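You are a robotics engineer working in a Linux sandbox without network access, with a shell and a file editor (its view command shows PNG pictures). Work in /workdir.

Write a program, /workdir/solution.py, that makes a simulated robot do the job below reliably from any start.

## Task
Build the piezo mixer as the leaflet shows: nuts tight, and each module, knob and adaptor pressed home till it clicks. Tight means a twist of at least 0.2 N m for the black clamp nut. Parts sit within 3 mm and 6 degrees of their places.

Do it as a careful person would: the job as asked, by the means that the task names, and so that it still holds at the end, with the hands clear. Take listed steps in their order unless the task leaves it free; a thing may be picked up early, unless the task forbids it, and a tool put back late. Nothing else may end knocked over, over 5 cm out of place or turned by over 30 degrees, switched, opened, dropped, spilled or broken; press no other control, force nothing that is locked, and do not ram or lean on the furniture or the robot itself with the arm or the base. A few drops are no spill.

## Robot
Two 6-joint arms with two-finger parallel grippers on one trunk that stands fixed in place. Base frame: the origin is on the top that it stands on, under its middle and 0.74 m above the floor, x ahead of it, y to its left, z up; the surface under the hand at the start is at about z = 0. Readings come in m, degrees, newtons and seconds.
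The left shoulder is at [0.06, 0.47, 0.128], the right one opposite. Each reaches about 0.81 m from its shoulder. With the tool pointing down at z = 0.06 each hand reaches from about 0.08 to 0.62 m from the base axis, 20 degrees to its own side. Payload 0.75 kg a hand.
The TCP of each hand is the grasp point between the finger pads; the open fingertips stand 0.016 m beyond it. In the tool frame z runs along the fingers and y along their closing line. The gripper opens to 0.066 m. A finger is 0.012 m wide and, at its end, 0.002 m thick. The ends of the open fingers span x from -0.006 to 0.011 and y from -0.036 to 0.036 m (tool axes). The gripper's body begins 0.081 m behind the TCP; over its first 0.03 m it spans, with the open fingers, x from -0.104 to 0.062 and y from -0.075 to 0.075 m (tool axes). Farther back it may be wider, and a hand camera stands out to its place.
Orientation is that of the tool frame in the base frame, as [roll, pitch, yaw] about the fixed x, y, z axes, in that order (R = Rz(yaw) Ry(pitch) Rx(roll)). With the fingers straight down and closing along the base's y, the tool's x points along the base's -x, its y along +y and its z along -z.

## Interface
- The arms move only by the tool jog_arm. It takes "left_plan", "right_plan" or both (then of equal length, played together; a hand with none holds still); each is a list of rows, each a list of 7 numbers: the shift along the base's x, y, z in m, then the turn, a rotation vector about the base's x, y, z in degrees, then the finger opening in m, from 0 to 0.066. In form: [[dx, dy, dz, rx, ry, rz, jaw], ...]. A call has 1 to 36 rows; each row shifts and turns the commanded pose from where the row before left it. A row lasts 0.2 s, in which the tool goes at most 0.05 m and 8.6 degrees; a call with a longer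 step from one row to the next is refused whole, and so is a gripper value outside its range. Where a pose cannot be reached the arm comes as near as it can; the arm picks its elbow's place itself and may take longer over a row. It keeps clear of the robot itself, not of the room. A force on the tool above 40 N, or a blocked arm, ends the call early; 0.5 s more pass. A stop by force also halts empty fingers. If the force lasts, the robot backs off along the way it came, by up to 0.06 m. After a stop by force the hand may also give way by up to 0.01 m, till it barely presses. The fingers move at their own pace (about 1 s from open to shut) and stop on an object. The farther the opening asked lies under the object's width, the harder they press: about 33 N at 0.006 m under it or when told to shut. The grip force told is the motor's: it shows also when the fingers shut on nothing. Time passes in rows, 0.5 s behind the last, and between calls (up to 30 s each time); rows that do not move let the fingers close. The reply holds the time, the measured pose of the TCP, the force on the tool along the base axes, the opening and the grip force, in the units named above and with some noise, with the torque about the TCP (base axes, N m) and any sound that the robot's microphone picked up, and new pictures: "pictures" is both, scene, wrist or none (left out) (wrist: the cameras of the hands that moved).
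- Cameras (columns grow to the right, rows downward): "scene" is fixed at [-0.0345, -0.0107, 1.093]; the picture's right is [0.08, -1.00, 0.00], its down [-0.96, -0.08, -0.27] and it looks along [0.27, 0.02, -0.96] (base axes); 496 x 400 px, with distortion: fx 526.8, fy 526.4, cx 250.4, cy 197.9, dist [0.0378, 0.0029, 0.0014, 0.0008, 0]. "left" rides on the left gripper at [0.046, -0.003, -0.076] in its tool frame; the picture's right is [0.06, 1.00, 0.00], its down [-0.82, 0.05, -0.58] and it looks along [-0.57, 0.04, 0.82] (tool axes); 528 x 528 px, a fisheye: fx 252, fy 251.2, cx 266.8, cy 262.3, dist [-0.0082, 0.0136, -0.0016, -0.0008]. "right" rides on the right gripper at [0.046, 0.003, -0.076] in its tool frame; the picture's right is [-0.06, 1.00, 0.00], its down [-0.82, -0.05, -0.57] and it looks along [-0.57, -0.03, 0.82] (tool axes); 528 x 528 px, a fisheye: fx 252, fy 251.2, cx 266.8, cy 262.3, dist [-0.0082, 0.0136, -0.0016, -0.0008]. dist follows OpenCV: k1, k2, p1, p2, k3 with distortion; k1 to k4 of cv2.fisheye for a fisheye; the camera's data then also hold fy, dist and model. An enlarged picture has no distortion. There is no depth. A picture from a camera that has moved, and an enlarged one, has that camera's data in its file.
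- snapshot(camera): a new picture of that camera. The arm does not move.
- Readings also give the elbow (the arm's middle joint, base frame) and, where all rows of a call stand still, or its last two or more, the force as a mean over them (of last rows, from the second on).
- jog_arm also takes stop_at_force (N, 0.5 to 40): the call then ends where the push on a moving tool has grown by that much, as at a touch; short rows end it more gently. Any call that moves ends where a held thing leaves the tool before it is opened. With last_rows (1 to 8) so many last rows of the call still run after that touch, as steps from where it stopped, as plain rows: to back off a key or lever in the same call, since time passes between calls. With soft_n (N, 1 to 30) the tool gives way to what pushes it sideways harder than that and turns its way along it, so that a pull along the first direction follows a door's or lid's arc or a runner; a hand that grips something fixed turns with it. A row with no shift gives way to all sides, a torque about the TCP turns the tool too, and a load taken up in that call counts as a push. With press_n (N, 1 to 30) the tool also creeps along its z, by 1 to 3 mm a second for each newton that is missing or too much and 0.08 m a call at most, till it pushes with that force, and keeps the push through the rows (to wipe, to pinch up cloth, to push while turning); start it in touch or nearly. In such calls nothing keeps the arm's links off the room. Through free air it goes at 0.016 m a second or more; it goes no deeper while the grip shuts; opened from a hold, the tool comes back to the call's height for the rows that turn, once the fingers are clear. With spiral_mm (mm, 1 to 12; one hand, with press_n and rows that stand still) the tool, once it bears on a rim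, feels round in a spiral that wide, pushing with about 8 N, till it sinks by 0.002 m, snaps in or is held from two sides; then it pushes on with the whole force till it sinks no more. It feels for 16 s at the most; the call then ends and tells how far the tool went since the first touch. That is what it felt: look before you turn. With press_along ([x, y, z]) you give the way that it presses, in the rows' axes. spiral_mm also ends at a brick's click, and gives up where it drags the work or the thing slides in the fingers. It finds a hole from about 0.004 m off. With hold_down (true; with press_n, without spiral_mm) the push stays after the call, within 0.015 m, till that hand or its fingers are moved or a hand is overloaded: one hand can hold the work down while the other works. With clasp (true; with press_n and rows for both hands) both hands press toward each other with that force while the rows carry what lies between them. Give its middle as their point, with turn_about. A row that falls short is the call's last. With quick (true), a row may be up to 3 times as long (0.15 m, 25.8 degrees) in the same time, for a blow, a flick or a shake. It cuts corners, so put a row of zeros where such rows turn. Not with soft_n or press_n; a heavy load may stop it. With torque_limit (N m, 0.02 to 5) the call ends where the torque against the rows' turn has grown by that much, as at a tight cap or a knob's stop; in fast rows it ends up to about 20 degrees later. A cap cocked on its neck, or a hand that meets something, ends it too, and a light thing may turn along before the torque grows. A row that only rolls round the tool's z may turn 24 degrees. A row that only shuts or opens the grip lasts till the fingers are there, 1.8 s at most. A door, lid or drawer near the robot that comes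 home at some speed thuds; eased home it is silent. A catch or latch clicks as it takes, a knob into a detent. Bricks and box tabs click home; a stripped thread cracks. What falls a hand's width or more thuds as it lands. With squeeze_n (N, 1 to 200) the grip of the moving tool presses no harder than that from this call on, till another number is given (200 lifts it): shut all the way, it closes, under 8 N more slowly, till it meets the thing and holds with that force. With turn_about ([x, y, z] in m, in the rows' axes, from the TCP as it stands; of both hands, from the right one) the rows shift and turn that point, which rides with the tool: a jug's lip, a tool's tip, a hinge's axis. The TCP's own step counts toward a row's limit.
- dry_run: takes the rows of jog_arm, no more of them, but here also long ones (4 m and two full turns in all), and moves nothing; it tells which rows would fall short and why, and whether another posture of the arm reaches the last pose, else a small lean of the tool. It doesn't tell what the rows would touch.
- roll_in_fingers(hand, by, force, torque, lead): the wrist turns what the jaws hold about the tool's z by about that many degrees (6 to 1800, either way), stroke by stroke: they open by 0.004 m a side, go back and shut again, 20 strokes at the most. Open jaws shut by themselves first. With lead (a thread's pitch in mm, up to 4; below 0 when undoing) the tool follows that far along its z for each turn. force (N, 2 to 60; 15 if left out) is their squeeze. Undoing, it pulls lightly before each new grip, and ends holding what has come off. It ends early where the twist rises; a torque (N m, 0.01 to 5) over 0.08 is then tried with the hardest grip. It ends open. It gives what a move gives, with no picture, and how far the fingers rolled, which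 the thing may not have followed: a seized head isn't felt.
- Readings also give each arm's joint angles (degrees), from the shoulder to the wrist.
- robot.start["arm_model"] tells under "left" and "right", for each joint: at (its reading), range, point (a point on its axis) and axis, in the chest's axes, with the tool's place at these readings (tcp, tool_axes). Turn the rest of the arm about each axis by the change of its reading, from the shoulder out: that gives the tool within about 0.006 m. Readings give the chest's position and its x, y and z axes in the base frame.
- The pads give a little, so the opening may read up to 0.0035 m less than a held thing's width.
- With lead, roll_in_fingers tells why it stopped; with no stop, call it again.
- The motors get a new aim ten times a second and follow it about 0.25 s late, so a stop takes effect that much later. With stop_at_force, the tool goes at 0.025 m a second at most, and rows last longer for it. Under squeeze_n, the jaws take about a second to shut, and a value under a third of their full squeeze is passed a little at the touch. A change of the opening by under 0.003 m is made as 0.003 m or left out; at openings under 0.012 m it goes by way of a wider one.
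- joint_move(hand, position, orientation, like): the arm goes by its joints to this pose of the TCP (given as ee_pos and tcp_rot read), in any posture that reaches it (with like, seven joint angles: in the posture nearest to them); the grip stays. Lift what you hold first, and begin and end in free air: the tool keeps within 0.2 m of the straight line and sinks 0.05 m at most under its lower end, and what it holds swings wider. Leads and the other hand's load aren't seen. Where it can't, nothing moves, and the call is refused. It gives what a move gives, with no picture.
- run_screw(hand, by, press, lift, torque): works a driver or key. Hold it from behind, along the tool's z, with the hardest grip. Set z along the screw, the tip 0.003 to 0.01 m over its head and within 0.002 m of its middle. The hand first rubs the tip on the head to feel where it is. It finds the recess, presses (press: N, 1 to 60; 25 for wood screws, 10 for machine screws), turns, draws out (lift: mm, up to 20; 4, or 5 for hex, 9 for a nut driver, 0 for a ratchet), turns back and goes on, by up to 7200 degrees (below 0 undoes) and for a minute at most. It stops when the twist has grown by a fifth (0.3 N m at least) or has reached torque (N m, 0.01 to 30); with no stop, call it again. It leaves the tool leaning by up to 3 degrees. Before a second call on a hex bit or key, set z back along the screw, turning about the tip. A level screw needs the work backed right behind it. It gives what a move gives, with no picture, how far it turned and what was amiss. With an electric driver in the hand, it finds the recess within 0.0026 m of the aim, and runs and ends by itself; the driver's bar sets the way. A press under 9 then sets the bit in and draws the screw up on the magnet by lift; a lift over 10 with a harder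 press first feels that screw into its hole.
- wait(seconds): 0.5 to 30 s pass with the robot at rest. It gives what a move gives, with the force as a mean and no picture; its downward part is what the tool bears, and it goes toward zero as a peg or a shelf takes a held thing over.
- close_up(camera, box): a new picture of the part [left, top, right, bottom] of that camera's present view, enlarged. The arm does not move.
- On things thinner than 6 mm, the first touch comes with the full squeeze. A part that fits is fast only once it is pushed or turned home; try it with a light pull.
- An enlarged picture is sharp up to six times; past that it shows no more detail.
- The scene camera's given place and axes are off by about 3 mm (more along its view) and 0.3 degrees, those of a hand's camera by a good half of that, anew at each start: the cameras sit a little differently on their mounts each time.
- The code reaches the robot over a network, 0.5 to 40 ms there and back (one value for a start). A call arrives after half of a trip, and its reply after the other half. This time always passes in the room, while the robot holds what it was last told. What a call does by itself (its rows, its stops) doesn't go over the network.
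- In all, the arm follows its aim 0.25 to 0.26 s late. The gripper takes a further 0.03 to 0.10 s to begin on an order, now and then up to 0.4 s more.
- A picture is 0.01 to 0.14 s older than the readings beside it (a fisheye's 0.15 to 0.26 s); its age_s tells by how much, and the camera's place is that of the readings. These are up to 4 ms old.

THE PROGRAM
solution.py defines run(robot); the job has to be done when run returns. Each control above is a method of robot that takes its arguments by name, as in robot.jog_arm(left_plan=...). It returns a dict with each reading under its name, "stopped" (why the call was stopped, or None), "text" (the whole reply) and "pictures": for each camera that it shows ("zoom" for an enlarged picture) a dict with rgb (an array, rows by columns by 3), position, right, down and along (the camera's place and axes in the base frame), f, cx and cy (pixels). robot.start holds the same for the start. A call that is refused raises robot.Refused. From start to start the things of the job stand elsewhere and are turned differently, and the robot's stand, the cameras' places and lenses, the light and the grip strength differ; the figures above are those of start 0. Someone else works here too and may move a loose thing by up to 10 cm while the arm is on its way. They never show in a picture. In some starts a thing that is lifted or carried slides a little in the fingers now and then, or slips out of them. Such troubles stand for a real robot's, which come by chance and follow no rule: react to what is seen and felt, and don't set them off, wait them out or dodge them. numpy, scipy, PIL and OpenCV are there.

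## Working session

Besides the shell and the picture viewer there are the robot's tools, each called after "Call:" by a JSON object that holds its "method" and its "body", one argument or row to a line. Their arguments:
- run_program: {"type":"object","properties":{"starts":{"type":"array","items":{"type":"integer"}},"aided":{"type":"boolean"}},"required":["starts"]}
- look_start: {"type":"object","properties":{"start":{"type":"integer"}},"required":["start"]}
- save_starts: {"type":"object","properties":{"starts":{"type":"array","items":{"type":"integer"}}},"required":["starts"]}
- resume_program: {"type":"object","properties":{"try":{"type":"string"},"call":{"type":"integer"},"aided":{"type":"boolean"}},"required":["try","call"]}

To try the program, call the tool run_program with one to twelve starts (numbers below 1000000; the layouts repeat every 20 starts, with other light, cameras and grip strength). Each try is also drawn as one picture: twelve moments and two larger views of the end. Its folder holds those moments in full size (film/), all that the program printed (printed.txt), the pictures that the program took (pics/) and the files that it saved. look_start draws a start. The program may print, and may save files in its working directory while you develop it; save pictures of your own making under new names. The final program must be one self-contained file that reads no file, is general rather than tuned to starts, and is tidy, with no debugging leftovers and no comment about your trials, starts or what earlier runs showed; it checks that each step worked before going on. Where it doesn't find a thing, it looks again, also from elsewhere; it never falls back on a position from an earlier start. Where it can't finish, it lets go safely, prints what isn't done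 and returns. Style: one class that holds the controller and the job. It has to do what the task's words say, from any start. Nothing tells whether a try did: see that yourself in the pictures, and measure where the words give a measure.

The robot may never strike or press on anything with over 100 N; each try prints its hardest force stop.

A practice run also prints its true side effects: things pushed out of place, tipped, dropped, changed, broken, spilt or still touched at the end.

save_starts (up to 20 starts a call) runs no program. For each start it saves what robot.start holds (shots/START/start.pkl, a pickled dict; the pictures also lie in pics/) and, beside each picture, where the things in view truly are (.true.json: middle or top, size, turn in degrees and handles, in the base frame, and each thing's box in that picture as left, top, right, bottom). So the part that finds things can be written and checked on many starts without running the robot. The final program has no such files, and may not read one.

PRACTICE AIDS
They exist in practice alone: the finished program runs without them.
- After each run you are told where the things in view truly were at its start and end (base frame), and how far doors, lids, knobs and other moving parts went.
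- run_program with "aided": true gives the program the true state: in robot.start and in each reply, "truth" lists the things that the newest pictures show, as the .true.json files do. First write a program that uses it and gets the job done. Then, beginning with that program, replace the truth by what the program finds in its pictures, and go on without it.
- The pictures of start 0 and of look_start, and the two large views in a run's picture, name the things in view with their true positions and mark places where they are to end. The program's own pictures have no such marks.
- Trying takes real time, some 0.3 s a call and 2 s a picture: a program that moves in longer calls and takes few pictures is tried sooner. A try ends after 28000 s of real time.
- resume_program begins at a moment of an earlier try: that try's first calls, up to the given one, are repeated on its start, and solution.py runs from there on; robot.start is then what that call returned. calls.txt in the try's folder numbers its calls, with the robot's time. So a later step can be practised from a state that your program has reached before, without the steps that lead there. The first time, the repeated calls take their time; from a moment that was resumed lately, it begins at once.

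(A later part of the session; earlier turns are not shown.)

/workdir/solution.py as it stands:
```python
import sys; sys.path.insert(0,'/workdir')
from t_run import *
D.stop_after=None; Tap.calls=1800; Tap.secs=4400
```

Call:
{"method": "run_program", "body": {
  "starts": [472,473,474,475,476,477,478,479,480,481,482,483]
}}

```text
start 472: the program ran to its end; ended at 2434 s after 1068 calls; force stops 1, the hardest at 41 N; side effects: none; picture: runs/056_start472/film.png
truly, at the start (base frame, m): locking bar middle [0.448, -0.04, 0.021], turned -90.0 degrees; red module middle [0.416, 0.34, 0.016], turned -149.0 degrees; yellow module middle [0.371, -0.205, 0.032], turned -94.0 degrees; green module middle [0.37, 0.195, 0.032], turned -88.0 degrees; blue module middle [0.396, -0.403, 0.016], turned -92.0 degrees; white module middle [0.37, 0.13, 0.032], turned -86.0 degrees; red gain knob middle [0.25, 0.119, 0.018], turned -176.0 degrees; yellow gain knob middle [0.175, 0.247, 0.018], turned -125.0 degrees; green gain knob middle [0.24, -0.291, 0.018], turned -120.0 degrees; blue gain knob middle [0.314, 0.364, 0.009], turned -179.0 degrees; white master knob middle [0.332, -0.322, 0.018], turned 4.0 degrees; gold jack adaptor middle [0.199, 0.026, 0.041], turned -88.0 degrees; gold jack adaptor middle [0.199, -0.018, 0.041], turned -89.0 degrees; gold jack adaptor middle [0.199, -0.062, 0.041], turned -91.0 degrees; gold jack adaptor middle [0.199, -0.106, 0.041], turned -91.0 degrees; black clamp nut middle [0.405, -0.303, 0.016], turned 25.0 degrees
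truly, at the end (base frame, m): locking bar middle [0.379, -0.04, 0.055], turned -90.0 degrees; red module middle [0.343, 0.032, 0.042], turned -90.0 degrees; yellow module middle [0.343, -0.004, 0.042], turned -90.0 degrees; green module middle [0.343, -0.04, 0.042], turned -90.0 degrees; blue module middle [0.343, -0.076, 0.042], turned -90.0 degrees; white module middle [0.343, -0.112, 0.042], turned -90.0 degrees; red gain knob middle [0.318, 0.032, 0.059], turned -167.0 degrees; yellow gain knob middle [0.318, -0.004, 0.059], turned -143.0 degrees; green gain knob middle [0.318, -0.04, 0.059], turned -125.0 degrees; blue gain knob middle [0.318, -0.076, 0.059], turned -55.0 degrees; white master knob middle [0.318, -0.112, 0.059], turned -32.0 degrees; gold jack adaptor middle [0.269, 0.032, 0.052], turned -73.0 degrees; gold jack adaptor middle [0.269, -0.004, 0.052], turned -73.0 degrees; gold jack adaptor middle [0.269, -0.04, 0.052], turned -91.0 degrees; gold jack adaptor middle [0.269, -0.076, 0.052], turned -89.0 degrees; black clamp nut middle [0.379, -0.146, 0.068], turned 88.0 degrees
Trying again: the left hand stopped: stopped in row 3 (left hand): the force on the tool passed its limit at 41 N (the readings are from after the sto
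end calls 1068 t 2434 cpu 183 rss 227 left {}

start 473: the program ran to its end; ended at 2533 s after 1106 calls; force stops 0; side effects: none; picture: runs/056_start473/film.png
truly, at the start (base frame, m): locking bar middle [0.448, -0.04, 0.021], turned -90.0 degrees; red module middle [0.374, 0.305, 0.023], turned 65.0 degrees; yellow module middle [0.414, -0.244, 0.025], turned -153.0 degrees; green module middle [0.465, 0.226, 0.025], turned 76.0 degrees; blue module middle [0.489, -0.363, 0.021], turned -29.0 degrees; white module middle [0.37, 0.13, 0.032], turned -86.0 degrees; red gain knob middle [0.181, 0.259, 0.018], turned -62.0 degrees; yellow gain knob middle [0.302, 0.235, 0.018], turned -125.0 degrees; green gain knob middle [0.298, -0.4, 0.009], turned -175.0 degrees; blue gain knob middle [0.295, 0.128, 0.018], turned -97.0 degrees; white master knob middle [0.211, -0.331, 0.018], turned 50.0 degrees; gold jack adaptor middle [0.199, 0.026, 0.041], turned -88.0 degrees; gold jack adaptor middle [0.199, -0.018, 0.041], turned -89.0 degrees; gold jack adaptor middle [0.199, -0.062, 0.041], turned -91.0 degrees; gold jack adaptor middle [0.199, -0.106, 0.041], turned -91.0 degrees; black clamp nut middle [0.368, -0.33, 0.016], turned -178.0 degrees
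truly, at the end (base frame, m): locking bar middle [0.379, -0.041, 0.055], turned -90.0 degrees; red module middle [0.344, 0.032, 0.042], turned -90.0 degrees; yellow module middle [0.344, -0.004, 0.042], turned -90.0 degrees; green module middle [0.344, -0.04, 0.042], turned -90.0 degrees; blue module middle [0.344, -0.076, 0.042], turned -90.0 degrees; white module middle [0.344, -0.112, 0.042], turned -90.0 degrees; red gain knob middle [0.319, 0.032, 0.059], turned -42.0 degrees; yellow gain knob middle [0.319, -0.004, 0.059], turned 175.0 degrees; green gain knob middle [0.319, -0.04, 0.059], turned -45.0 degrees; blue gain knob middle [0.319, -0.076, 0.059], turned -79.0 degrees; white master knob middle [0.319, -0.112, 0.059], turned 15.0 degrees; gold jack adaptor middle [0.27, 0.032, 0.052], turned -71.0 degrees; gold jack adaptor middle [0.27, -0.004, 0.052], turned -91.0 degrees; gold jack adaptor middle [0.27, -0.076, 0.052], turned -99.0 degrees; gold jack adaptor middle [0.27, -0.04, 0.052], turned -84.0 degrees; black clamp nut middle [0.38, -0.146, 0.068], turned -115.0 degrees

end calls 1106 t 2533 cpu 205 rss 217 left {}

start 474: the program ran to its end; ended at 2101 s after 939 calls; force stops 0; side effects: none; picture: runs/056_start474/film.png
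truly, at the start (base frame, m): locking bar middle [0.448, 0.01, 0.021], turned -90.0 degrees; red module middle [0.372, 0.384, 0.021], turned 152.0 degrees; yellow module middle [0.371, -0.155, 0.032], turned -94.0 degrees; green module middle [0.37, 0.245, 0.032], turned -88.0 degrees; blue module middle [0.371, -0.22, 0.032], turned -90.0 degrees; white module middle [0.37, 0.18, 0.032], turned -86.0 degrees; red gain knob middle [0.133, 0.225, 0.009], turned 91.0 degrees; yellow gain knob middle [0.203, 0.307, 0.018], turned -100.0 degrees; green gain knob middle [0.288, -0.195, 0.018], turned -70.0 degrees; blue gain knob middle [0.241, 0.224, 0.018], turned -49.0 degrees; white master knob middle [0.202, -0.28, 0.018], turned -128.0 degrees; gold jack adaptor middle [0.199, 0.076, 0.041], turned -88.0 degrees; gold jack adaptor middle [0.199, 0.032, 0.041], turned -89.0 degrees; gold jack adaptor middle [0.199, -0.012, 0.041], turned -91.0 degrees; gold jack adaptor middle [0.199, -0.056, 0.041], turned -91.0 degrees; black clamp nut middle [0.414, -0.308, 0.016], turned 88.0 degrees
truly, at the end (base frame, m): locking bar middle [0.379, 0.01, 0.055], turned -90.0 degrees; red module middle [0.344, 0.083, 0.042], turned -90.0 degrees; yellow module middle [0.344, 0.047, 0.042], turned -90.0 degrees; green module middle [0.344, 0.011, 0.042], turned -90.0 degrees; blue module middle [0.344, -0.025, 0.042], turned -90.0 degrees; white module middle [0.344, -0.061, 0.042], turned -89.0 degrees; red gain knob middle [0.318, 0.083, 0.059], turned -113.0 degrees; yellow gain knob middle [0.318, 0.047, 0.059], turned -60.0 degrees; green gain knob middle [0.318, 0.011, 0.059], turned -77.0 degrees; blue gain knob middle [0.319, -0.025, 0.059], turned -28.0 degrees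; white master knob middle [0.319, -0.062, 0.059], turned -150.0 degrees; gold jack adaptor middle [0.269, 0.082, 0.052], turned -78.0 degrees; gold jack adaptor middle [0.269, 0.046, 0.052], turned -83.0 degrees; gold jack adaptor middle [0.269, 0.01, 0.052], turned -100.0 degrees; gold jack adaptor middle [0.27, -0.026, 0.052], turned -99.0 degrees; black clamp nut middle [0.38, -0.095, 0.068], turned 161.0 degrees

end calls 939 t 2101 cpu 176 rss 217 left {}

start 475: the program ran to its end; ended at 2475 s after 1093 calls; force stops 0; side effects: none; picture: runs/056_start475/film.png
truly, at the start (base frame, m): locking bar middle [0.398, 0.01, 0.021], turned -90.0 degrees; red module middle [0.366, 0.387, 0.016], turned 95.0 degrees; yellow module middle [0.32, -0.155, 0.032], turned -94.0 degrees; green module middle [0.371, 0.167, 0.025], turned -91.0 degrees; blue module middle [0.414, -0.364, 0.016], turned -63.0 degrees; white module middle [0.397, 0.294, 0.025], turned 175.0 degrees; red gain knob middle [0.265, 0.333, 0.018], turned -139.0 degrees; yellow gain knob middle [0.129, 0.26, 0.018], turned -145.0 degrees; green gain knob middle [0.123, -0.224, 0.018], turned 35.0 degrees; blue gain knob middle [0.122, 0.298, 0.018], turned 72.0 degrees; white master knob middle [0.201, -0.343, 0.009], turned -179.0 degrees; gold jack adaptor middle [0.149, 0.076, 0.041], turned -88.0 degrees; gold jack adaptor middle [0.149, 0.032, 0.041], turned -89.0 degrees; gold jack adaptor middle [0.149, -0.012, 0.041], turned -91.0 degrees; gold jack adaptor middle [0.149, -0.056, 0.041], turned -91.0 degrees; black clamp nut middle [0.317, -0.314, 0.016], turned -69.0 degrees
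truly, at the end (base frame, m): locking bar middle [0.329, 0.006, 0.055], turned -91.0 degrees; red module middle [0.295, 0.08, 0.042], turned -91.0 degrees; yellow module middle [0.294, 0.044, 0.042], turned -91.0 degrees; green module middle [0.293, 0.008, 0.042], turned -91.0 degrees; blue module middle [0.292, -0.028, 0.042], turned -91.0 degrees; white module middle [0.291, -0.064, 0.042], turned -91.0 degrees; red gain knob middle [0.269, 0.08, 0.059], turned -119.0 degrees; yellow gain knob middle [0.268, 0.044, 0.059], turned -135.0 degrees; green gain knob middle [0.268, 0.008, 0.059], turned -7.0 degrees; blue gain knob middle [0.267, -0.028, 0.059], turned 65.0 degrees; white master knob middle [0.266, -0.063, 0.059], turned -158.0 degrees; gold jack adaptor middle [0.22, 0.082, 0.052], turned -85.0 degrees; gold jack adaptor middle [0.219, 0.046, 0.052], turned -98.0 degrees; gold jack adaptor middle [0.219, 0.01, 0.052], turned -93.0 degrees; gold jack adaptor middle [0.218, -0.026, 0.052], turned -100.0 degrees; black clamp nut middle [0.326, -0.099, 0.068], turned -26.0 degrees
Trying again: the clamp nut is not where it had been.
Trying again: the right hand stopped: out of reach.
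end calls 1093 t 2475 cpu 204 rss 223 left {}

start 476: the program ran to its end; ended at 2628 s after 1140 calls; force stops 0; side effects: none; picture: runs/056_start476/film.png
truly, at the start (base frame, m): locking bar middle [0.448, 0.01, 0.021], turned -90.0 degrees; red module middle [0.416, 0.252, 0.025], turned -70.0 degrees; yellow module middle [0.46, -0.293, 0.025], turned 21.0 degrees; green module middle [0.359, 0.178, 0.025], turned 72.0 degrees; blue module middle [0.438, -0.192, 0.025], turned -37.0 degrees; white module middle [0.401, 0.383, 0.016], turned -95.0 degrees; red gain knob middle [0.18, 0.244, 0.018], turned 100.0 degrees; yellow gain knob middle [0.274, 0.426, 0.009], turned 84.0 degrees; green gain knob middle [0.156, -0.189, 0.018], turned 50.0 degrees; blue gain knob middle [0.306, 0.387, 0.009], turned -115.0 degrees; white master knob middle [0.203, -0.222, 0.018], turned 76.0 degrees; gold jack adaptor middle [0.199, 0.076, 0.041], turned -88.0 degrees; gold jack adaptor middle [0.199, 0.032, 0.041], turned -89.0 degrees; gold jack adaptor middle [0.199, -0.012, 0.041], turned -91.0 degrees; gold jack adaptor middle [0.199, -0.056, 0.041], turned -91.0 degrees; black clamp nut middle [0.398, -0.384, 0.007], turned -113.0 degrees
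truly, at the end (base frame, m): locking bar middle [0.377, 0.008, 0.055], turned -91.0 degrees; red module middle [0.343, 0.08, 0.042], turned -91.0 degrees; yellow module middle [0.342, 0.044, 0.042], turned -91.0 degrees; green module middle [0.341, 0.008, 0.042], turned -91.0 degrees; blue module middle [0.341, -0.028, 0.042], turned -91.0 degrees; white module middle [0.34, -0.064, 0.042], turned -91.0 degrees; red gain knob middle [0.317, 0.081, 0.059], turned 69.0 degrees; yellow gain knob middle [0.316, 0.045, 0.059], turned 97.0 degrees; green gain knob middle [0.316, 0.009, 0.059], turned -10.0 degrees; blue gain knob middle [0.315, -0.027, 0.059], turned -105.0 degrees; white master knob middle [0.315, -0.063, 0.059], turned 14.0 degrees; gold jack adaptor middle [0.268, 0.082, 0.052], turned -87.0 degrees; gold jack adaptor middle [0.268, 0.046, 0.052], turned -99.0 degrees; gold jack adaptor middle [0.267, 0.01, 0.052], turned -108.0 degrees; gold jack adaptor middle [0.266, -0.026, 0.052], turned -109.0 degrees; black clamp nut middle [0.375, -0.098, 0.068], turned -32.0 degrees

end calls 1140 t 2628 cpu 205 rss 216 left {}

start 477: the program ran to its end; ended at 2634 s after 1149 calls; force stops 0; side effects: none; picture: runs/056_start477/film.png
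truly, at the start (base frame, m): locking bar middle [0.448, -0.04, 0.021], turned -90.0 degrees; red module middle [0.37, 0.26, 0.032], turned -86.0 degrees; yellow module middle [0.364, -0.243, 0.025], turned 0.0 degrees; green module middle [0.401, 0.346, 0.016], turned -127.0 degrees; blue module middle [0.473, -0.312, 0.025], turned -133.0 degrees; white module middle [0.356, 0.15, 0.025], turned -110.0 degrees; red gain knob middle [0.272, 0.337, 0.009], turned 104.0 degrees; yellow gain knob middle [0.261, 0.29, 0.018], turned -29.0 degrees; green gain knob middle [0.316, -0.329, 0.018], turned -173.0 degrees; blue gain knob middle [0.259, 0.23, 0.018], turned 23.0 degrees; white master knob middle [0.271, -0.35, 0.018], turned 127.0 degrees; gold jack adaptor middle [0.199, 0.026, 0.041], turned -88.0 degrees; gold jack adaptor middle [0.199, -0.018, 0.041], turned -89.0 degrees; gold jack adaptor middle [0.199, -0.062, 0.041], turned -91.0 degrees; gold jack adaptor middle [0.199, -0.106, 0.041], turned -91.0 degrees; black clamp nut middle [0.382, -0.371, 0.016], turned -124.0 degrees
truly, at the end (base frame, m): locking bar middle [0.379, -0.038, 0.055], turned -89.0 degrees; red module middle [0.342, 0.033, 0.042], turned -89.0 degrees; yellow module middle [0.342, -0.003, 0.042], turned -89.0 degrees; green module middle [0.343, -0.039, 0.042], turned -89.0 degrees; blue module middle [0.343, -0.075, 0.042], turned -89.0 degrees; white module middle [0.344, -0.111, 0.042], turned -89.0 degrees; red gain knob middle [0.316, 0.033, 0.059], turned 168.0 degrees; yellow gain knob middle [0.317, -0.003, 0.059], turned -57.0 degrees; green gain knob middle [0.317, -0.039, 0.059], turned 178.0 degrees; blue gain knob middle [0.318, -0.075, 0.059], turned -35.0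 degrees; white master knob middle [0.318, -0.111, 0.059], turned 109.0 degrees; gold jack adaptor middle [0.267, 0.032, 0.052], turned -88.0 degrees; gold jack adaptor middle [0.268, -0.004, 0.052], turned -96.0 degrees; gold jack adaptor middle [0.269, -0.076, 0.052], turned -104.0 degrees; gold jack adaptor middle [0.268, -0.04, 0.052], turned -95.0 degrees; black clamp nut middle [0.379, -0.144, 0.068], turned -118.0 degrees
Trying again: the knob is not quite home.
Trying again: the knob is not where it had been.
end calls 1149 t 2634 cpu 203 rss 213 left {}

start 478: the program ran to its end; ended at 2535 s after 1106 calls; force stops 0; side effects: none; picture: runs/056_start478/film.png
truly, at the start (base frame, m): locking bar middle [0.448, -0.04, 0.021], turned -90.0 degrees; red module middle [0.438, 0.327, 0.018], turned 108.0 degrees; yellow module middle [0.383, -0.392, 0.023], turned -130.0 degrees; green module middle [0.362, 0.241, 0.025], turned 83.0 degrees; blue module middle [0.371, -0.27, 0.032], turned -90.0 degrees; white module middle [0.37, 0.13, 0.032], turned -86.0 degrees; red gain knob middle [0.142, 0.198, 0.009], turned -88.0 degrees; yellow gain knob middle [0.236, 0.234, 0.018], turned 152.0 degrees; green gain knob middle [0.255, -0.291, 0.018], turned 96.0 degrees; blue gain knob middle [0.193, 0.245, 0.018], turned -178.0 degrees; white master knob middle [0.277, -0.418, 0.009], turned -37.0 degrees; gold jack adaptor middle [0.199, 0.026, 0.041], turned -88.0 degrees; gold jack adaptor middle [0.199, -0.018, 0.041], turned -89.0 degrees; gold jack adaptor middle [0.199, -0.062, 0.041], turned -91.0 degrees; gold jack adaptor middle [0.199, -0.106, 0.041], turned -91.0 degrees; black clamp nut middle [0.471, -0.307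, 0.016], turned -63.0 degrees
truly, at the end (base frame, m): locking bar middle [0.38, -0.039, 0.055], turned -90.0 degrees; red module middle [0.344, 0.032, 0.042], turned -90.0 degrees; yellow module middle [0.344, -0.004, 0.042], turned -90.0 degrees; green module middle [0.344, -0.04, 0.042], turned -90.0 degrees; blue module middle [0.344, -0.076, 0.042], turned -90.0 degrees; white module middle [0.344, -0.112, 0.042], turned -90.0 degrees; red gain knob middle [0.318, 0.032, 0.059], turned -28.0 degrees; yellow gain knob middle [0.318, -0.004, 0.059], turned -174.0 degrees; green gain knob middle [0.318, -0.04, 0.059], turned 139.0 degrees; blue gain knob middle [0.318, -0.076, 0.059], turned 164.0 degrees; white master knob middle [0.318, -0.112, 0.059], turned -39.0 degrees; gold jack adaptor middle [0.269, 0.032, 0.052], turned -81.0 degrees; gold jack adaptor middle [0.269, -0.004, 0.052], turned -75.0 degrees; gold jack adaptor middle [0.269, -0.04, 0.052], turned -81.0 degrees; gold jack adaptor middle [0.269, -0.076, 0.052], turned -82.0 degrees; black clamp nut middle [0.379, -0.146, 0.068], turned 102.0 degrees

end calls 1106 t 2535 cpu 207 rss 222 left {}

start 479: the program ran to its end; ended at 2203 s after 988 calls; force stops 0; side effects: none; picture: runs/056_start479/film.png
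truly, at the start (base frame, m): locking bar middle [0.398, 0.01, 0.021], turned -90.0 degrees; red module middle [0.323, 0.328, 0.025], turned -89.0 degrees; yellow module middle [0.313, -0.214, 0.025], turned -12.0 degrees; green module middle [0.32, 0.245, 0.032], turned -88.0 degrees; blue module middle [0.366, -0.373, 0.016], turned 110.0 degrees; white module middle [0.32, 0.18, 0.032], turned -86.0 degrees; red gain knob middle [0.127, 0.271, 0.018], turned 171.0 degrees; yellow gain knob middle [0.253, 0.189, 0.018], turned -164.0 degrees; green gain knob middle [0.252, -0.276, 0.018], turned -112.0 degrees; blue gain knob middle [0.174, 0.318, 0.018], turned -73.0 degrees; white master knob middle [0.252, -0.138, 0.018], turned -85.0 degrees; gold jack adaptor middle [0.149, 0.076, 0.041], turned -88.0 degrees; gold jack adaptor middle [0.149, 0.032, 0.041], turned -89.0 degrees; gold jack adaptor middle [0.149, -0.012, 0.041], turned -91.0 degrees; gold jack adaptor middle [0.149, -0.056, 0.041], turned -91.0 degrees; black clamp nut middle [0.435, -0.315, 0.009], turned -42.0 degrees
truly, at the end (base frame, m): locking bar middle [0.328, 0.008, 0.055], turned -90.0 degrees; red module middle [0.294, 0.081, 0.042], turned -91.0 degrees; yellow module middle [0.294, 0.045, 0.042], turned -90.0 degrees; green module middle [0.294, 0.009, 0.042], turned -90.0 degrees; blue module middle [0.293, -0.027, 0.042], turned -90.0 degrees; white module middle [0.293, -0.063, 0.042], turned -90.0 degrees; red gain knob middle [0.269, 0.082, 0.059], turned 159.0 degrees; yellow gain knob middle [0.268, 0.046, 0.059], turned 171.0 degrees; green gain knob middle [0.268, 0.009, 0.059], turned -145.0 degrees; blue gain knob middle [0.268, -0.027, 0.059], turned -47.0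 degrees; white master knob middle [0.268, -0.063, 0.059], turned -115.0 degrees; gold jack adaptor middle [0.22, 0.082, 0.052], turned -79.0 degrees; gold jack adaptor middle [0.219, 0.046, 0.052], turned -102.0 degrees; gold jack adaptor middle [0.219, 0.01, 0.052], turned -97.0 degrees; gold jack adaptor middle [0.219, -0.026, 0.052], turned -94.0 degrees; black clamp nut middle [0.328, -0.097, 0.068], turned -2.0 degrees

end calls 988 t 2203 cpu 183 rss 222 left {}

start 480: the program ran to its end; ended at 2655 s after 1129 calls; force stops 0; side effects: none; picture: runs/056_start480/film.png
truly, at the start (base frame, m): locking bar middle [0.448, 0.01, 0.021], turned -90.0 degrees; red module middle [0.4, 0.361, 0.023], turned 120.0 degrees; yellow module middle [0.37, -0.155, 0.032], turned -94.0 degrees; green module middle [0.383, 0.23, 0.025], turned -93.0 degrees; blue module middle [0.376, -0.214, 0.025], turned -83.0 degrees; white module middle [0.496, 0.285, 0.019], turned 0.0 degrees; red gain knob middle [0.138, 0.221, 0.009], turned -92.0 degrees; yellow gain knob middle [0.209, 0.254, 0.018], turned 142.0 degrees; green gain knob middle [0.25, -0.299, 0.018], turned 130.0 degrees; blue gain knob middle [0.312, 0.194, 0.018], turned -51.0 degrees; white master knob middle [0.253, -0.378, 0.009], turned -55.0 degrees; gold jack adaptor middle [0.199, 0.076, 0.041], turned -88.0 degrees; gold jack adaptor middle [0.199, 0.032, 0.041], turned -89.0 degrees; gold jack adaptor middle [0.199, -0.012, 0.041], turned -91.0 degrees; gold jack adaptor middle [0.199, -0.056, 0.041], turned -91.0 degrees; black clamp nut middle [0.532, -0.345, 0.007], turned 4.0 degrees
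truly, at the end (base frame, m): locking bar middle [0.379, 0.01, 0.055], turned -90.0 degrees; red module middle [0.343, 0.082, 0.042], turned -90.0 degrees; yellow module middle [0.343, 0.046, 0.042], turned -90.0 degrees; green module middle [0.344, 0.01, 0.042], turned -90.0 degrees; blue module middle [0.344, -0.026, 0.042], turned -90.0 degrees; white module middle [0.344, -0.062, 0.042], turned -90.0 degrees; red gain knob middle [0.318, 0.082, 0.059], turned 36.0 degrees; yellow gain knob middle [0.318, 0.046, 0.059], turned -178.0 degrees; green gain knob middle [0.318, 0.01, 0.059], turned 61.0 degrees; blue gain knob middle [0.318, -0.026, 0.059], turned -25.0 degrees; white master knob middle [0.318, -0.062, 0.059], turned -24.0 degrees; gold jack adaptor middle [0.269, 0.082, 0.052], turned -78.0 degrees; gold jack adaptor middle [0.269, 0.046, 0.052], turned -80.0 degrees; gold jack adaptor middle [0.269, -0.026, 0.052], turned -113.0 degrees; gold jack adaptor middle [0.269, 0.01, 0.052], turned -84.0 degrees; black clamp nut middle [0.379, -0.096, 0.068], turned 59.0 degrees
Trying again: the clamp nut is not where it had been.
end calls 1129 t 2655 cpu 216 rss 218 left {}

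start 481: the program ran to its end; ended at 2348 s after 1031 calls; force stops 0; side effects: none; picture: runs/056_start481/film.png
truly, at the start (base frame, m): locking bar middle [0.398, 0.01, 0.021], turned -90.0 degrees; red module middle [0.365, 0.334, 0.025], turned 104.0 degrees; yellow module middle [0.321, -0.155, 0.032], turned -94.0 degrees; green module middle [0.32, 0.245, 0.032], turned -88.0 degrees; blue module middle [0.321, -0.22, 0.032], turned -90.0 degrees; white module middle [0.342, 0.175, 0.025], turned -79.0 degrees; red gain knob middle [0.251, 0.202, 0.018], turned -157.0 degrees; yellow gain knob middle [0.265, 0.287, 0.018], turned 91.0 degrees; green gain knob middle [0.121, -0.194, 0.018], turned -93.0 degrees; blue gain knob middle [0.13, 0.275, 0.018], turned 21.0 degrees; white master knob middle [0.189, -0.202, 0.018], turned 99.0 degrees; gold jack adaptor middle [0.149, 0.076, 0.041], turned -88.0 degrees; gold jack adaptor middle [0.149, 0.032, 0.041], turned -89.0 degrees; gold jack adaptor middle [0.149, -0.012, 0.041], turned -91.0 degrees; gold jack adaptor middle [0.149, -0.056, 0.041], turned -91.0 degrees; black clamp nut middle [0.411, -0.274, 0.016], turned 110.0 degrees
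truly, at the end (base frame, m): locking bar middle [0.328, 0.01, 0.055], turned -91.0 degrees; red module middle [0.295, 0.082, 0.042], turned -90.0 degrees; yellow module middle [0.294, 0.046, 0.042], turned -90.0 degrees; green module middle [0.294, 0.01, 0.042], turned -91.0 degrees; blue module middle [0.293, -0.026, 0.042], turned -91.0 degrees; white module middle [0.293, -0.062, 0.042], turned -91.0 degrees; red gain knob middle [0.269, 0.082, 0.059], turned -118.0 degrees; yellow gain knob middle [0.269, 0.046, 0.059], turned 161.0 degrees; green gain knob middle [0.268, 0.01, 0.059], turned -132.0 degrees; blue gain knob middle [0.268, -0.026, 0.059], turned -1.0 degrees; white master knob middle [0.268, -0.062, 0.059], turned 104.0 degrees; gold jack adaptor middle [0.22, 0.082, 0.052], turned -80.0 degrees; gold jack adaptor middle [0.22, 0.046, 0.052], turned -101.0 degrees; gold jack adaptor middle [0.219, 0.01, 0.053], turned -93.0 degrees; gold jack adaptor middle [0.219, -0.026, 0.052], turned -95.0 degrees; black clamp nut middle [0.328, -0.097, 0.068], turned 151.0 degrees
Trying again: the module slipped out of the right hand.
end calls 1031 t 2348 cpu 186 rss 215 left {}

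start 482: the program ran to its end; ended at 2773 s after 1201 calls; force stops 0; side effects: none; picture: runs/056_start482/film.png
truly, at the start (base frame, m): locking bar middle [0.448, -0.04, 0.021], turned -90.0 degrees; red module middle [0.356, 0.331, 0.02], turned 72.0 degrees; yellow module middle [0.512, -0.373, 0.023], turned 9.0 degrees; green module middle [0.37, 0.195, 0.032], turned -88.0 degrees; blue module middle [0.42, -0.217, 0.025], turned 35.0 degrees; white module middle [0.463, 0.266, 0.025], turned 118.0 degrees; red gain knob middle [0.319, 0.119, 0.018], turned -34.0 degrees; yellow gain knob middle [0.192, 0.349, 0.009], turned -40.0 degrees; green gain knob middle [0.232, -0.366, 0.018], turned -14.0 degrees; blue gain knob middle [0.189, 0.204, 0.018], turned -179.0 degrees; white master knob middle [0.249, -0.326, 0.018], turned 80.0 degrees; gold jack adaptor middle [0.199, 0.026, 0.041], turned -88.0 degrees; gold jack adaptor middle [0.199, -0.018, 0.041], turned -89.0 degrees; gold jack adaptor middle [0.199, -0.062, 0.041], turned -91.0 degrees; gold jack adaptor middle [0.199, -0.106, 0.041], turned -91.0 degrees; black clamp nut middle [0.555, -0.305, 0.007], turned -86.0 degrees
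truly, at the end (base frame, m): locking bar middle [0.38, -0.039, 0.055], turned -90.0 degrees; red module middle [0.344, 0.033, 0.042], turned -90.0 degrees; yellow module middle [0.344, -0.003, 0.042], turned -90.0 degrees; green module middle [0.344, -0.039, 0.042], turned -89.0 degrees; blue module middle [0.344, -0.075, 0.042], turned -90.0 degrees; white module middle [0.344, -0.111, 0.042], turned -90.0 degrees; red gain knob middle [0.318, 0.032, 0.059], turned -4.0 degrees; yellow gain knob middle [0.319, -0.004, 0.059], turned -13.0 degrees; green gain knob middle [0.319, -0.04, 0.059], turned 28.0 degrees; blue gain knob middle [0.319, -0.076, 0.059], turned -85.0 degrees; white master knob middle [0.319, -0.112, 0.059], turned 97.0 degrees; gold jack adaptor middle [0.269, 0.032, 0.052], turned -84.0 degrees; gold jack adaptor middle [0.269, -0.004, 0.052], turned -81.0 degrees; gold jack adaptor middle [0.269, -0.04, 0.052], turned -78.0 degrees; gold jack adaptor middle [0.27, -0.076, 0.052], turned -98.0 degrees; black clamp nut middle [0.379, 0.067, 0.068], turned -40.0 degrees
Trying again: the module slipped out of the left hand.
Trying again: the clamp nut is not where it had been.
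end calls 1201 t 2773 cpu 230 rss 217 left {}

start 483: the program ran to its end; ended at 3957 s after 1587 calls; force stops 0; side effects: none; picture: runs/056_start483/film.png
truly, at the start (base frame, m): locking bar middle [0.498, -0.04, 0.021], turned -90.0 degrees; red module middle [0.461, 0.283, 0.025], turned 43.0 degrees; yellow module middle [0.421, -0.205, 0.032], turned -94.0 degrees; green module middle [0.42, 0.195, 0.032], turned -88.0 degrees; blue module middle [0.491, -0.313, 0.025], turned -67.0 degrees; white module middle [0.42, 0.13, 0.032], turned -86.0 degrees; red gain knob middle [0.298, 0.141, 0.018], turned 58.0 degrees; yellow gain knob middle [0.161, 0.232, 0.009], turned -79.0 degrees; green gain knob middle [0.26, -0.438, 0.009], turned 114.0 degrees; blue gain knob middle [0.274, 0.259, 0.018], turned 125.0 degrees; white master knob middle [0.257, -0.308, 0.018], turned 118.0 degrees; gold jack adaptor middle [0.249, 0.026, 0.041], turned -88.0 degrees; gold jack adaptor middle [0.249, -0.018, 0.041], turned -89.0 degrees; gold jack adaptor middle [0.249, -0.062, 0.041], turned -91.0 degrees; gold jack adaptor middle [0.249, -0.106, 0.041], turned -91.0 degrees; black clamp nut middle [0.51, -0.217, 0.016], turned -16.0 degrees
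truly, at the end (base frame, m): locking bar middle [0.427, -0.037, 0.055], turned -89.0 degrees; red module middle [0.39, 0.033, 0.042], turned -89.0 degrees; yellow module middle [0.391, -0.003, 0.042], turned -89.0 degrees; green module middle [0.391, -0.039, 0.042], turned -89.0 degrees; blue module middle [0.392, -0.075, 0.042], turned -90.0 degrees; white module middle [0.392, -0.111, 0.042], turned -89.0 degrees; red gain knob middle [0.364, 0.033, 0.059], turned 43.0 degrees; yellow gain knob middle [0.365, -0.003, 0.059], turned -26.0 degrees; green gain knob middle [0.366, -0.039, 0.059], turned 144.0 degrees; blue gain knob middle [0.366, -0.075, 0.061], turned 150.0 degrees; white master knob middle [0.367, -0.111, 0.059], turned 68.0 degrees; gold jack adaptor middle [0.315, 0.032, 0.052], turned -91.0 degrees; gold jack adaptor middle [0.316, -0.004, 0.052], turned -74.0 degrees; gold jack adaptor middle [0.317, -0.04, 0.052], turned -87.0 degrees; gold jack adaptor middle [0.317, -0.076, 0.052], turned -88.0 degrees; black clamp nut middle [0.428, -0.144, 0.068], turned -148.0 degrees
Trying again: no knob is to be found.
end calls 1587 t 3957 cpu 264 rss 218 left {}
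```

```bash
cd /workdir && cp old/final_v2.py solution.py && L=runs/056_start483/log.txt; n=$(grep -n "move blue knob" $L | tail -1 | cut -d: -f1); sed -n "$((n-1)),$((n+32))p" $L | grep -v checkpoint | cut -c1-175; grep -n "move blue knob" $L | cut -c1-120
```

```text
[850] move blue knob left w19 tilt 20->20 cost 19 blue
[853] held blue knob 0.78/51 [369.1 -74.1  99.7] tilt 1 yaw -59 d [-0.12  0.4  -0.02 -0.01 -0.09 -0.  ] 0.78/51 0.78/50
[854] console 0.67 [ 0.51  0.11  0.05 -0.1   0.38 -0.03]
[857] held blue knob 0.82/58 [367.8 -73.5  70.4] tilt 1 yaw -59 d [ 0.24 -0.    0.16  0.03  0.06  0.  ] 0.82/58 0.83/59
[858] console 0.75 [-0.09 -0.01 -0.08  0.06  0.11 -0.02]
[866] over [-1.52  0.78 -0.05  0.26 -0.08  0.22] F [ 0.8 -1.4  2.3] gap 18.0
[867] in [-2.44 -0.04 -2.99  0.03  0.02  0.18] F [-1.1  0.4  9.6] gap 18.0
[868] jog_arm {'press_n': 9, 'press_along': [0, 0, -1], 'spiral_mm': 3} the left tool went since the first touch: [0.0008, -0.0011, -0.004] | stopped in row 8 (left hand): it 
[868] spiral [-3.84 -0.43 -3.02 -0.29 -0.48  0.1 ] F [-1.8  5.6 -4.3] gap 18.0
[872] jog_arm {} heard: snap
[874] jog_arm {} heard: pop
[874] eased [ -2.24   4.08 -20.  ] F [-3.   6.4  2.4] gap 17.5
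[874] home [  1.03  -1.07  -3.1    0.05  -0.32 -60.01] F [-3.   6.4  2.4] gap 17.5 True
[877] console 0.70 [0.1  0.02 0.11 0.02 0.05 0.06]
[878] seated blue knob 0.83/95 [369.2 -74.   51.5] tilt 0 yaw 2 d [-0.68 -0.14  4.39 -0.17  0.49 60.07] [ 0.45 -0.57  1.17 -0.04  0.14 -0.  ] [0.   0.   0.   0.83]
[883] socket white knob 0.16/1 [367.8 -38.6  56.1] tilt 0 yaw 2 d [ 0.11 -0.15  5.65  0.17  0.36 -0.  ]
[885] socket white knob 0.12/0 [367.5 -38.7  59.6] tilt 1 yaw 2 d [-0.22 -0.19  9.15  0.49 -0.23 -0.  ]
[888] hunt  0.00/0  d 
[890] look [488.  31.   9.] knob 0.38/6 [502.3  47.4  15.2] tilt 83 yaw 0
[896] look [ 490. -111.    9.] knob 0.29/3 [505.3 -95.5  20.1] tilt 104 yaw -1
[898] look [373. -37.  48.] knob 0.32/3 [370.7 -34.6  61.4] tilt 90 yaw -81
[900] look [373. -13.  48.] knob 0.47/16 [368.2  -5.1  62.8] tilt 7 yaw 0
[902] look [373. -61.  48.] knob 0.44/12 [368.8 -77.3  65.1] tilt 2 yaw 0
[904] look [397. -37.  63.] knob 0.45/8 [403.8 -32.   58.8] tilt 86 yaw 90
[906] look [397. -13.  48.] knob 0.38/5 [401.4  -2.7  61.4] tilt 94 yaw 94
[908] look [397. -61.  48.] knob 0.54/9 [406.5 -78.8  53.3] tilt 75 yaw -179
[910] look [397. -61.  48.] knob 0.42/9 [404.7 -69.3  63.7] tilt 78 yaw -3
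[910] both knob [0.21 0.55] [1, 10] [406.53 -78.83  53.48] 0.25
[912] look [349. -37.  45.] knob 0.34/4 [338.4 -37.5  50.1] tilt 94 yaw 92
[914] look [349. -13.  45.] knob 0.52/7 [367.9   2.1  53.8] tilt 89 yaw -89
[916] look [349. -13.  45.] knob 0.42/6 [363.8  -5.1  46.9] tilt 9 yaw 0
[916] both knob [0.3  0.52] [2, 7] [367.88   2.16  53.81] 0.02
473:[836] move blue knob left w19 tilt 21->21 cost 22 blue
479:[850] move blue knob left w19 tilt 20->20 cost 19 blue
```

```bash
cd /workdir && cat runs/0[3-5]*/log.txt | grep -o "heard: [a-z ,]*" | sort | uniq -c | sort -rn; grep -l "heard:.*pop" runs/*/log.txt | tr '\n' ' '; echo; for f in $(grep -l "heard:.*pop" runs/04[4-9]*/log.txt runs/05*/log.txt); do echo "== $f"; grep -B5 -A5 "heard:.*pop" $f | grep -v "checkpoint\|console" | cut -c1-150; done | head -70
```

```text
   1142 heard: snap
    106 heard: snap 
     22 heard: thud
      4 heard: pop 
      2 heard: pop
runs/038_start211/log.txt runs/039_start224/log.txt runs/044_start313/log.txt runs/045_start332/log.txt runs/049_start435/log.txt runs/056_start483/log.txt 
== runs/044_start313/log.txt
[1441] near adaptor 0.74/61 [270.1 -55.9  52. ] tilt 90 yaw 51 d [-0.34  0.75  0.89 -0.03  0.01 -0.  ]
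[1445] at [-2.98  0.58 -8.83  0.29 -0.69  0.11] F [ 3.7  2.7 10.7] gap 19.2
Trying again: the fingers met something on their way to the adaptor.
[1448] jog_arm {} heard: pop | stops so far: 2, the hardest at 44 N
Giving up: CAP
== runs/045_start332/log.txt
[363] move yellow module left w23.6 tilt 3->0 cost 15 yellow
[366] near yellow module 0.80/172 [347.2  -6.   45.6] tilt 0 yaw -0 d [-0.28  0.35 -6.97 -0.05 -2.27 -0.11]
[372] at [ 1.36 -0.1  -0.75 -0.13 -0.06 -0.04] F [ 1.8 -1.6  2.5] gap 38.0
[374] shut [ 1.56  0.29  0.66 -0.12 -0.16  0.05] F [ 2.7 -6.   3.1] gap 23.0
[375] jog_arm {} heard: pop | stops so far: 5, the hardest at 40 N
[376] held yellow module 0.66/92 [347.1  -7.9  94.4] tilt 0 yaw 0 d [ 0.48 -0.31  0.13 -0.47 -0.2   0.12] 0.66/92 0.66/92
[376] move yellow module left w23.6 tilt 0->1 cost 13 yellow
[378] held yellow module 0.69/103 [347.1  -6.6  94.4] tilt 0 yaw 0 d [ 0.01  0.46 -0.03 -0.07 -0.12 -0.04] 0.69/103 0.69/105
== runs/049_start435/log.txt
[486] hunt  0.00/0  d 
[486] move white module right w23.6 tilt 1->0 cost 16 white
[493] near white module 0.79/7 [301.4  43.8  45.6] tilt 0 yaw -0 d [-0.38  1.03  0.36 -0.41  1.05 -0.34]
[498] at [-0.58  0.81  1.46  0.2  -0.09 -0.19] F [1.8 4.7 2. ] gap 33.9
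[500] shut [ 0.31  0.81 -3.36  0.2   0.11 -0.2 ] F [-2.  -3.8 -0.6] gap 23.0
[501] jog_arm {} heard: pop
[502] held white module 0.62/77 [302.7  43.   92.9] tilt 1 yaw -1 d [-0.06  0.22 -0.19  1.34 -0.17 -0.11] 0.62/77 0.62/78
[502] move yellow module right w23.6 tilt 0->1 cost 27 [  54.5 -100.1   26.7] tilt 0 yaw 30
[505] held yellow module 0.67/102 [  53.1 -101.    75.9] tilt 1 yaw 30 d [-0.56  0.3  -0.33 -0.5  -0.05 -0.03] 0.67/102 0.67/101
[513] down [ 54.73 -98.85  24.83] F [ 0.7 -0.7  9.2] gap 23.0
== runs/056_start483/log.txt
[866] over [-1.52  0.78 -0.05  0.26 -0.08  0.22] F [ 0.8 -1.4  2.3] gap 18.0
[867] in [-2.44 -0.04 -2.99  0.03  0.02  0.18] F [-1.1  0.4  9.6] gap 18.0
[868] jog_arm {'press_n': 9, 'press_along': [0, 0, -1], 'spiral_mm': 3} the left tool went since the first touch: [0.0008, -0.0011, -0.004] | stopped 
[868] spiral [-3.84 -0.43 -3.02 -0.29 -0.48  0.1 ] F [-1.8  5.6 -4.3] gap 18.0
[872] jog_arm {} heard: snap
[874] jog_arm {} heard: pop
[874] eased [ -2.24   4.08 -20.  ] F [-3.   6.4  2.4] gap 17.5
[874] home [  1.03  -1.07  -3.1    0.05  -0.32 -60.01] F [-3.   6.4  2.4] gap 17.5 True
[878] seated blue knob 0.83/95 [369.2 -74.   51.5] tilt 0 yaw 2 d [-0.68 -0.14  4.39 -0.17  0.49 60.07] [ 0.45 -0.57  1.17 -0.04  0.14 -0.  ] [0.   0.
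```

```bash
cd /workdir && sed -n 1,45p harness.py | cut -c1-200; ls runs/056_start483 | grep -v "^ck_\|^view" | head; sed -n 868,876p runs/056_start483/calls.txt
```

```text
import sys; sys.path.insert(0,'/workdir/src')
import pickle, re, numpy as np, cv2
from geo import *
np.set_printoptions(precision=2,suppress=True,linewidth=200)
class Stop(Exception): pass
class Tap:
    calls=1500; secs=3700
    def __init__(s,robot,n=0): s._r=robot; s.n=n; s.start=robot.start; s.Refused=robot.Refused; s.loud=False; s.last=None; s.lastn=-1
    def __getattr__(s,name):
        f=getattr(s._r,name)
        def g(**k):
            if s.n>s.calls or s.last and s.last['t']>s.secs: print('Giving up: CAP'); raise Stop()
            r=f(**k); s.n+=1; s.last=r if 't' in r else s.last; s.lastn=s.n if 't' in r else s.lastn
            if s.loud and name!='close_up' or r.get('stopped') or 'heard' in r['text'] or 'out of reach' in r['text']: print(f'[{s.n}]',name,{a:b for a,b in k.items() if 'plan' not in a},brief(r))
            return r
        return g
def brief(r):
    return ' | '.join(l for l in r['text'].split('\n') if not re.match(r'(left|right)(_| joints allow)|chest|t:|pictures|truth',l))[:700]
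def save(c,name):
    r=c.robot; c.robot=None; pickle.dump((r.n,c),open(f'ck_{name}.pkl','wb')); c.robot=r; print('checkpoint',name,r.n)
def load(robot,path,cls):
    n,c=pickle.load(open('/workdir/runs/'+path,'rb')); c.__class__=cls; c.robot=Tap(robot,n); return c
def truth(robot,name):
    t=robot.start['truth']; t=t if isinstance(t,list) else t['things']
    return [x for x in t if name in x['name']]
count=[0]
def show(view,items,tag=''):
    im=view.rgb.copy(); back=inverse(view.pose)
    for k,(solid,frame,others) in enumerate(items):
        e=visible_edges(view,solid,back@frame,[(s,back@f) for s,f in others])
        if len(e):
            for p in project(view,carry(back@frame,e[:,:3])): cv2.circle(im,tuple(int(round(x*16)) for x in p),14,[(255,0,255),(255,128,0),(0,255,255)][k%3],-1,cv2.LINE_AA,4)
    cv2.putText(im,tag,(30,20),0,0.6,(255,0,255),2)
    cv2.imwrite(f'v{count[0]:04d}_{tag.split()[0] if tag else ""}.jpg',im[...,::-1]); count[0]+=1
calls.txt
film
film.png
log.txt
pics
printed.txt
solution.py
v0006_cal.jpg
v0008_cal.jpg
v0010_cal.jpg
868 2098.5 s jog_arm
869 2101.0 s jog_arm
870 2102.1 s jog_arm
871 2103.2 s jog_arm
872 2104.6 s jog_arm
873 2105.7 s jog_arm
874 2109.0 s jog_arm
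875 2109.9 s jog_arm
876 2112.5 s jog_arm
```

```bash
cd /workdir && cat runs/04[4-9]*/log.txt runs/05*/log.txt | grep "spiral_mm" | sed 's/.*hand): //' | cut -c1-110 | sort | uniq -c | sort -rn | head -6; python - <<'EOF'
import glob,re,numpy as np
H={}
for f in glob.glob('/workdir/runs/04[67]*/log.txt')+glob.glob('/workdir/runs/05[06]*/log.txt'):
    for l in open(f):
        m=re.match(r'\[\d+\] seated (?:\w+ )?(knob|module|adaptor|nut|bar) .*? d \[.*?\] \[(.*?)\]',l)
        if m: H.setdefault(m.group(1),[]).append(float(m.group(2).split()[2]))
for k,v in H.items(): print(k,len(v),np.round(np.percentile(v,[0,5,25,50,75,95,99,100]),2), np.round(sorted(v)[-7:],1))
EOF
L=runs/056_start483/log.txt; grep -n "white knob" $L | cut -c1-160 | head -14; grep -n "hunt\|Trying" $L | awk -F'[][]' '{printf "%s ", $2}'
```

```text
    143 it sank and bears again, or is held from two sides; the commanded pose is now the measured one
module 244 [-2.140e+00 -9.600e-01 -3.000e-01 -1.000e-02  2.600e-01  5.800e-01
  6.960e+00  2.775e+01] [ 0.8  0.9  1.   4.7  8.7 13.4 27.8]
bar 36 [-2.77 -1.87 -0.98 -0.76 -0.55 -0.08  0.37  0.51] [-0.4 -0.3 -0.2 -0.2 -0.2  0.1  0.5]
nut 72 [-1.59 -0.4  -0.07  0.18  0.52  0.97  1.29  1.43] [0.9 0.9 1.  1.  1.1 1.2 1.4]
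knob 184 [-1.55 -0.55 -0.23  0.04  0.22  0.54  1.31  9.18] [0.6 0.6 0.7 1.  1.2 2.  9.2]
adaptor 148 [-2.66 -1.45 -0.3   0.37  0.92  1.61  5.74  8.11] [2.  2.3 2.4 2.6 4.4 7.  8.1]
19:[62] found white knob 0.73/54 [ 261.3 -308.     8.4] tilt 1 yaw -0 d 
20:[62] found white knob 0.62/34 [ 262.2 -307.8    8.5] tilt 1 yaw -0 d 
133:   white knob [ 261.3 -308.     8.4] tilt 1 yaw -0 88 [0.   0.01 0.   0.  ]
411:[732] move white knob right w19 tilt 1->0 cost 12 white
412:[737] near white knob 0.83/85 [ 261.5 -308.1    8. ] tilt 1 yaw -13 d [ 0.23 -0.09 -0.35 -0.46 -0.04 -0.  ]
415:[746] held white knob 0.82/62 [ 263.7 -306.8   59.6] tilt 1 yaw -13 d [ 0.4   0.23  0.91  0.38 -0.08 -0.  ] 0.82/62 0.82/67
417:[746] move white knob right w19 tilt 1->0 cost 12 white
418:[749] held white knob 0.85/74 [ 369.4 -109.    99.8] tilt 0 yaw -73 d [-0.52  0.55  0.18 -0.05 -0.06  0.  ] 0.85/74 0.84/72
420:[753] held white knob 0.81/65 [ 369.1 -109.6   69.2] tilt 0 yaw -73 d [-0.19  0.17 -0.05 -0.06 -0.02  0.  ] 0.81/65 0.82/65
428:[765] seated white knob 0.84/86 [ 369.5 -109.4   50.6] tilt 1 yaw 2 d [ 0.16 -0.02  0.35  0.01 -0.43 75.12] [ 0.25  0.24  0.09  0.1  -0.15 -0.  ] [0.   0.04
495:[883] socket white knob 0.16/1 [367.8 -38.6  56.1] tilt 0 yaw 2 d [ 0.11 -0.15  5.65  0.17  0.36 -0.  ]
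496:[885] socket white knob 0.12/0 [367.5 -38.7  59.6] tilt 1 yaw 2 d [-0.22 -0.19  9.15  0.49 -0.23 -0.  ]
637:[1237] socket white knob 0.12/0 [367.8 -38.8  58.8] tilt 0 yaw 2 d [-0.03 -0.07  9.18  0.15 -0.04 -0.  ]
638:[1239] socket white knob 0.18/1 [367.8 -39.4  59.1] tilt 1 yaw 2 d [-0.05 -0.69  9.55  0.74 -0.22  0.  ]
888 988 1004 1009 1032 1038 1045 1050 1078 1118 1136 1175 1181 1187 1196 1201 1209 1212 1216 1219 1222 1226 1231  1243 1363 1369 1375 1388 1398 
```

```bash
cd /workdir && L=runs/056_start483/log.txt; grep -n "green knob" $L | cut -c1-150 | head -8; sed -n '/^console/,/checkpoint/p' $L | grep knob | cut -c1-90; python - <<'EOF'
import re
for l in open('/workdir/runs/056_start483/log.txt'):
    m=re.match(r'\[(\d+)\] (look|both) .*',l)
    if m:
        n=re.findall(r'\[\s*(-?[\d.]+)\s+(-?[\d.]+)\s+(-?[\d.]+)\s*\]',l)
        if n and abs(float(n[0][0])-262)<35 and abs(float(n[0][1])+438)<35: print(l[:140].rstrip())
EOF
```

```text
716:[1402] found green knob 0.83/84 [ 265.9 -438.5   -0.5] tilt 0 yaw 0 d 
717:[1402] found green knob 0.80/76 [ 265.8 -438.5   -0.3] tilt 0 yaw 0 d 
718:[1402] move green knob right w19 tilt 0->0 cost 13 green
719:[1405] near green knob 0.82/79 [ 265.1 -438.    -0.4] tilt 0 yaw -163 d [ 0.63 -0.75  0.16 -0.39  0.24  0.  ]
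722:[1412] held green knob 0.84/70 [ 265.4 -436.2   49.8] tilt 1 yaw -163 d [-0.11 -0.31  0.18 -0.08  0.14 -0.  ] 0.84/70 0.85/76
724:[1412] move green knob right w19 tilt 1->0 cost 12 green
725:[1415] held green knob 0.76/55 [367.9 -37.9  99.3] tilt 1 yaw -28 d [-0.01 -0.17 -0.04  0.12 -0.17 -0.  ] 0.76/55 0.77/59
727:[1418] held green knob 0.84/73 [368.2 -38.1  70.8] tilt 0 yaw -29 d [ 0.21 -0.31 -0.25  0.22  0.1  -0.  ] 0.84/73 0.85/74
   white knob [ 261.3 -308.     8.4] tilt 1 yaw -0 88 [0.   0.01 0.   0.  ]
   blue knob [273.4 258.8   8.4] tilt 1 yaw -0 157 [0.   0.   0.   0.71]
   yellow knob [161.2 231.3  -0.7] tilt 1 yaw 0 141 [0.   0.49 0.   0.  ]
   red knob [299.  141.6   8.3] tilt 1 yaw -0 135 [0.94 0.   0.   0.  ]
[71] look [ 261. -438.    0.] modu 0.14/2 knob 0.80/71 clam 0.40/10 [ 265.  -438.1   -0.9] tilt 1 yaw -0
[73] look [ 261. -438.    0.] modu 0.19/3 knob 0.79/74 clam 0.33/5 [ 265.7 -437.9   -0.7] tilt 1 yaw -0
[73] both knob [0.79 0.5 ] [76, 19] [ 265.2  -437.84   -2.9 ] 1.0
[73] both knob [0.8 0.5] [79, 19] [ 265.21 -437.82   -2.94] 1.0
[81] look [ 270. -451.    0.] modu 0.14/1 knob 0.81/83 clam 0.44/12 [ 265.  -438.    -1.3] tilt 1 yaw -0
[83] look [ 270. -451.    0.] modu 0.15/1 knob 0.85/90 clam 0.31/4 [ 265.8 -438.    -0.6] tilt 1 yaw 0
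[83] both knob [0.85 0.46] [90, 15] [ 265.19 -437.74   -3.48] 1.0
[83] both knob [0.48 0.46] [16, 16] [ 265.23 -437.66   -3.82] 1.0
[88] look [ 276. -436.    0.] modu 0.17/3 knob 0.81/80 clam 0.36/7 [ 264.8 -437.9   -0.9] tilt 1 yaw -0
[90] look [ 276. -436.    0.] modu 0.19/4 knob 0.83/80 clam 0.34/6 [ 265.9 -438.2   -0.7] tilt 1 yaw 0
[90] both knob [0.83 0.48] [80, 18] [ 265.03 -437.66   -3.07] 1.0
[90] both knob [0.49 0.49] [15, 19] [ 265.04 -437.67   -3.16] 1.0
[991] look [ 261. -437.    0.] knob 0.79/75 [ 265.4 -438.1   -0.8] tilt 0 yaw -0
[993] look [ 261. -437.    0.] knob 0.84/89 [ 265.7 -437.7   -0.6] tilt 1 yaw 0
[993] both knob [0.84 0.36] [89, 7] [ 265.54 -438.02   -2.07] 1.0
[993] both knob [0.84 0.36] [88, 8] [ 265.55 -438.01   -2.14] 1.0
[995] look [ 270. -449.    0.] knob 0.84/88 [ 265.  -438.    -0.1] tilt 0 yaw 0
[997] look [ 270. -449.    0.] knob 0.83/83 [ 265.7 -437.9   -0.4] tilt 1 yaw 0
[997] both knob [0.83 0.39] [83, 10] [ 265.12 -437.77   -1.82] 1.0
[997] both knob [0.41 0.39] [10, 10] [ 265.19 -437.73   -2.12] 1.0
[999] look [ 275. -435.    0.] knob 0.48/16 [ 265.  -438.5   -1.7] tilt 3 yaw 0
[1400] look [ 268. -444.    0.] knob 0.83/82 [ 265.9 -438.5   -0.6] tilt 0 yaw 0
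[1402] look [ 268. -444.    0.] knob 0.80/74 [ 265.8 -438.5   -0.3] tilt 0 yaw -0
[1402] both knob [0.8  0.83] [76, 84] [ 265.88 -438.5    -0.54] 1.0
[1402] both knob [0.8  0.83] [76, 84] [ 265.88 -438.51   -0.54] 1.0
```

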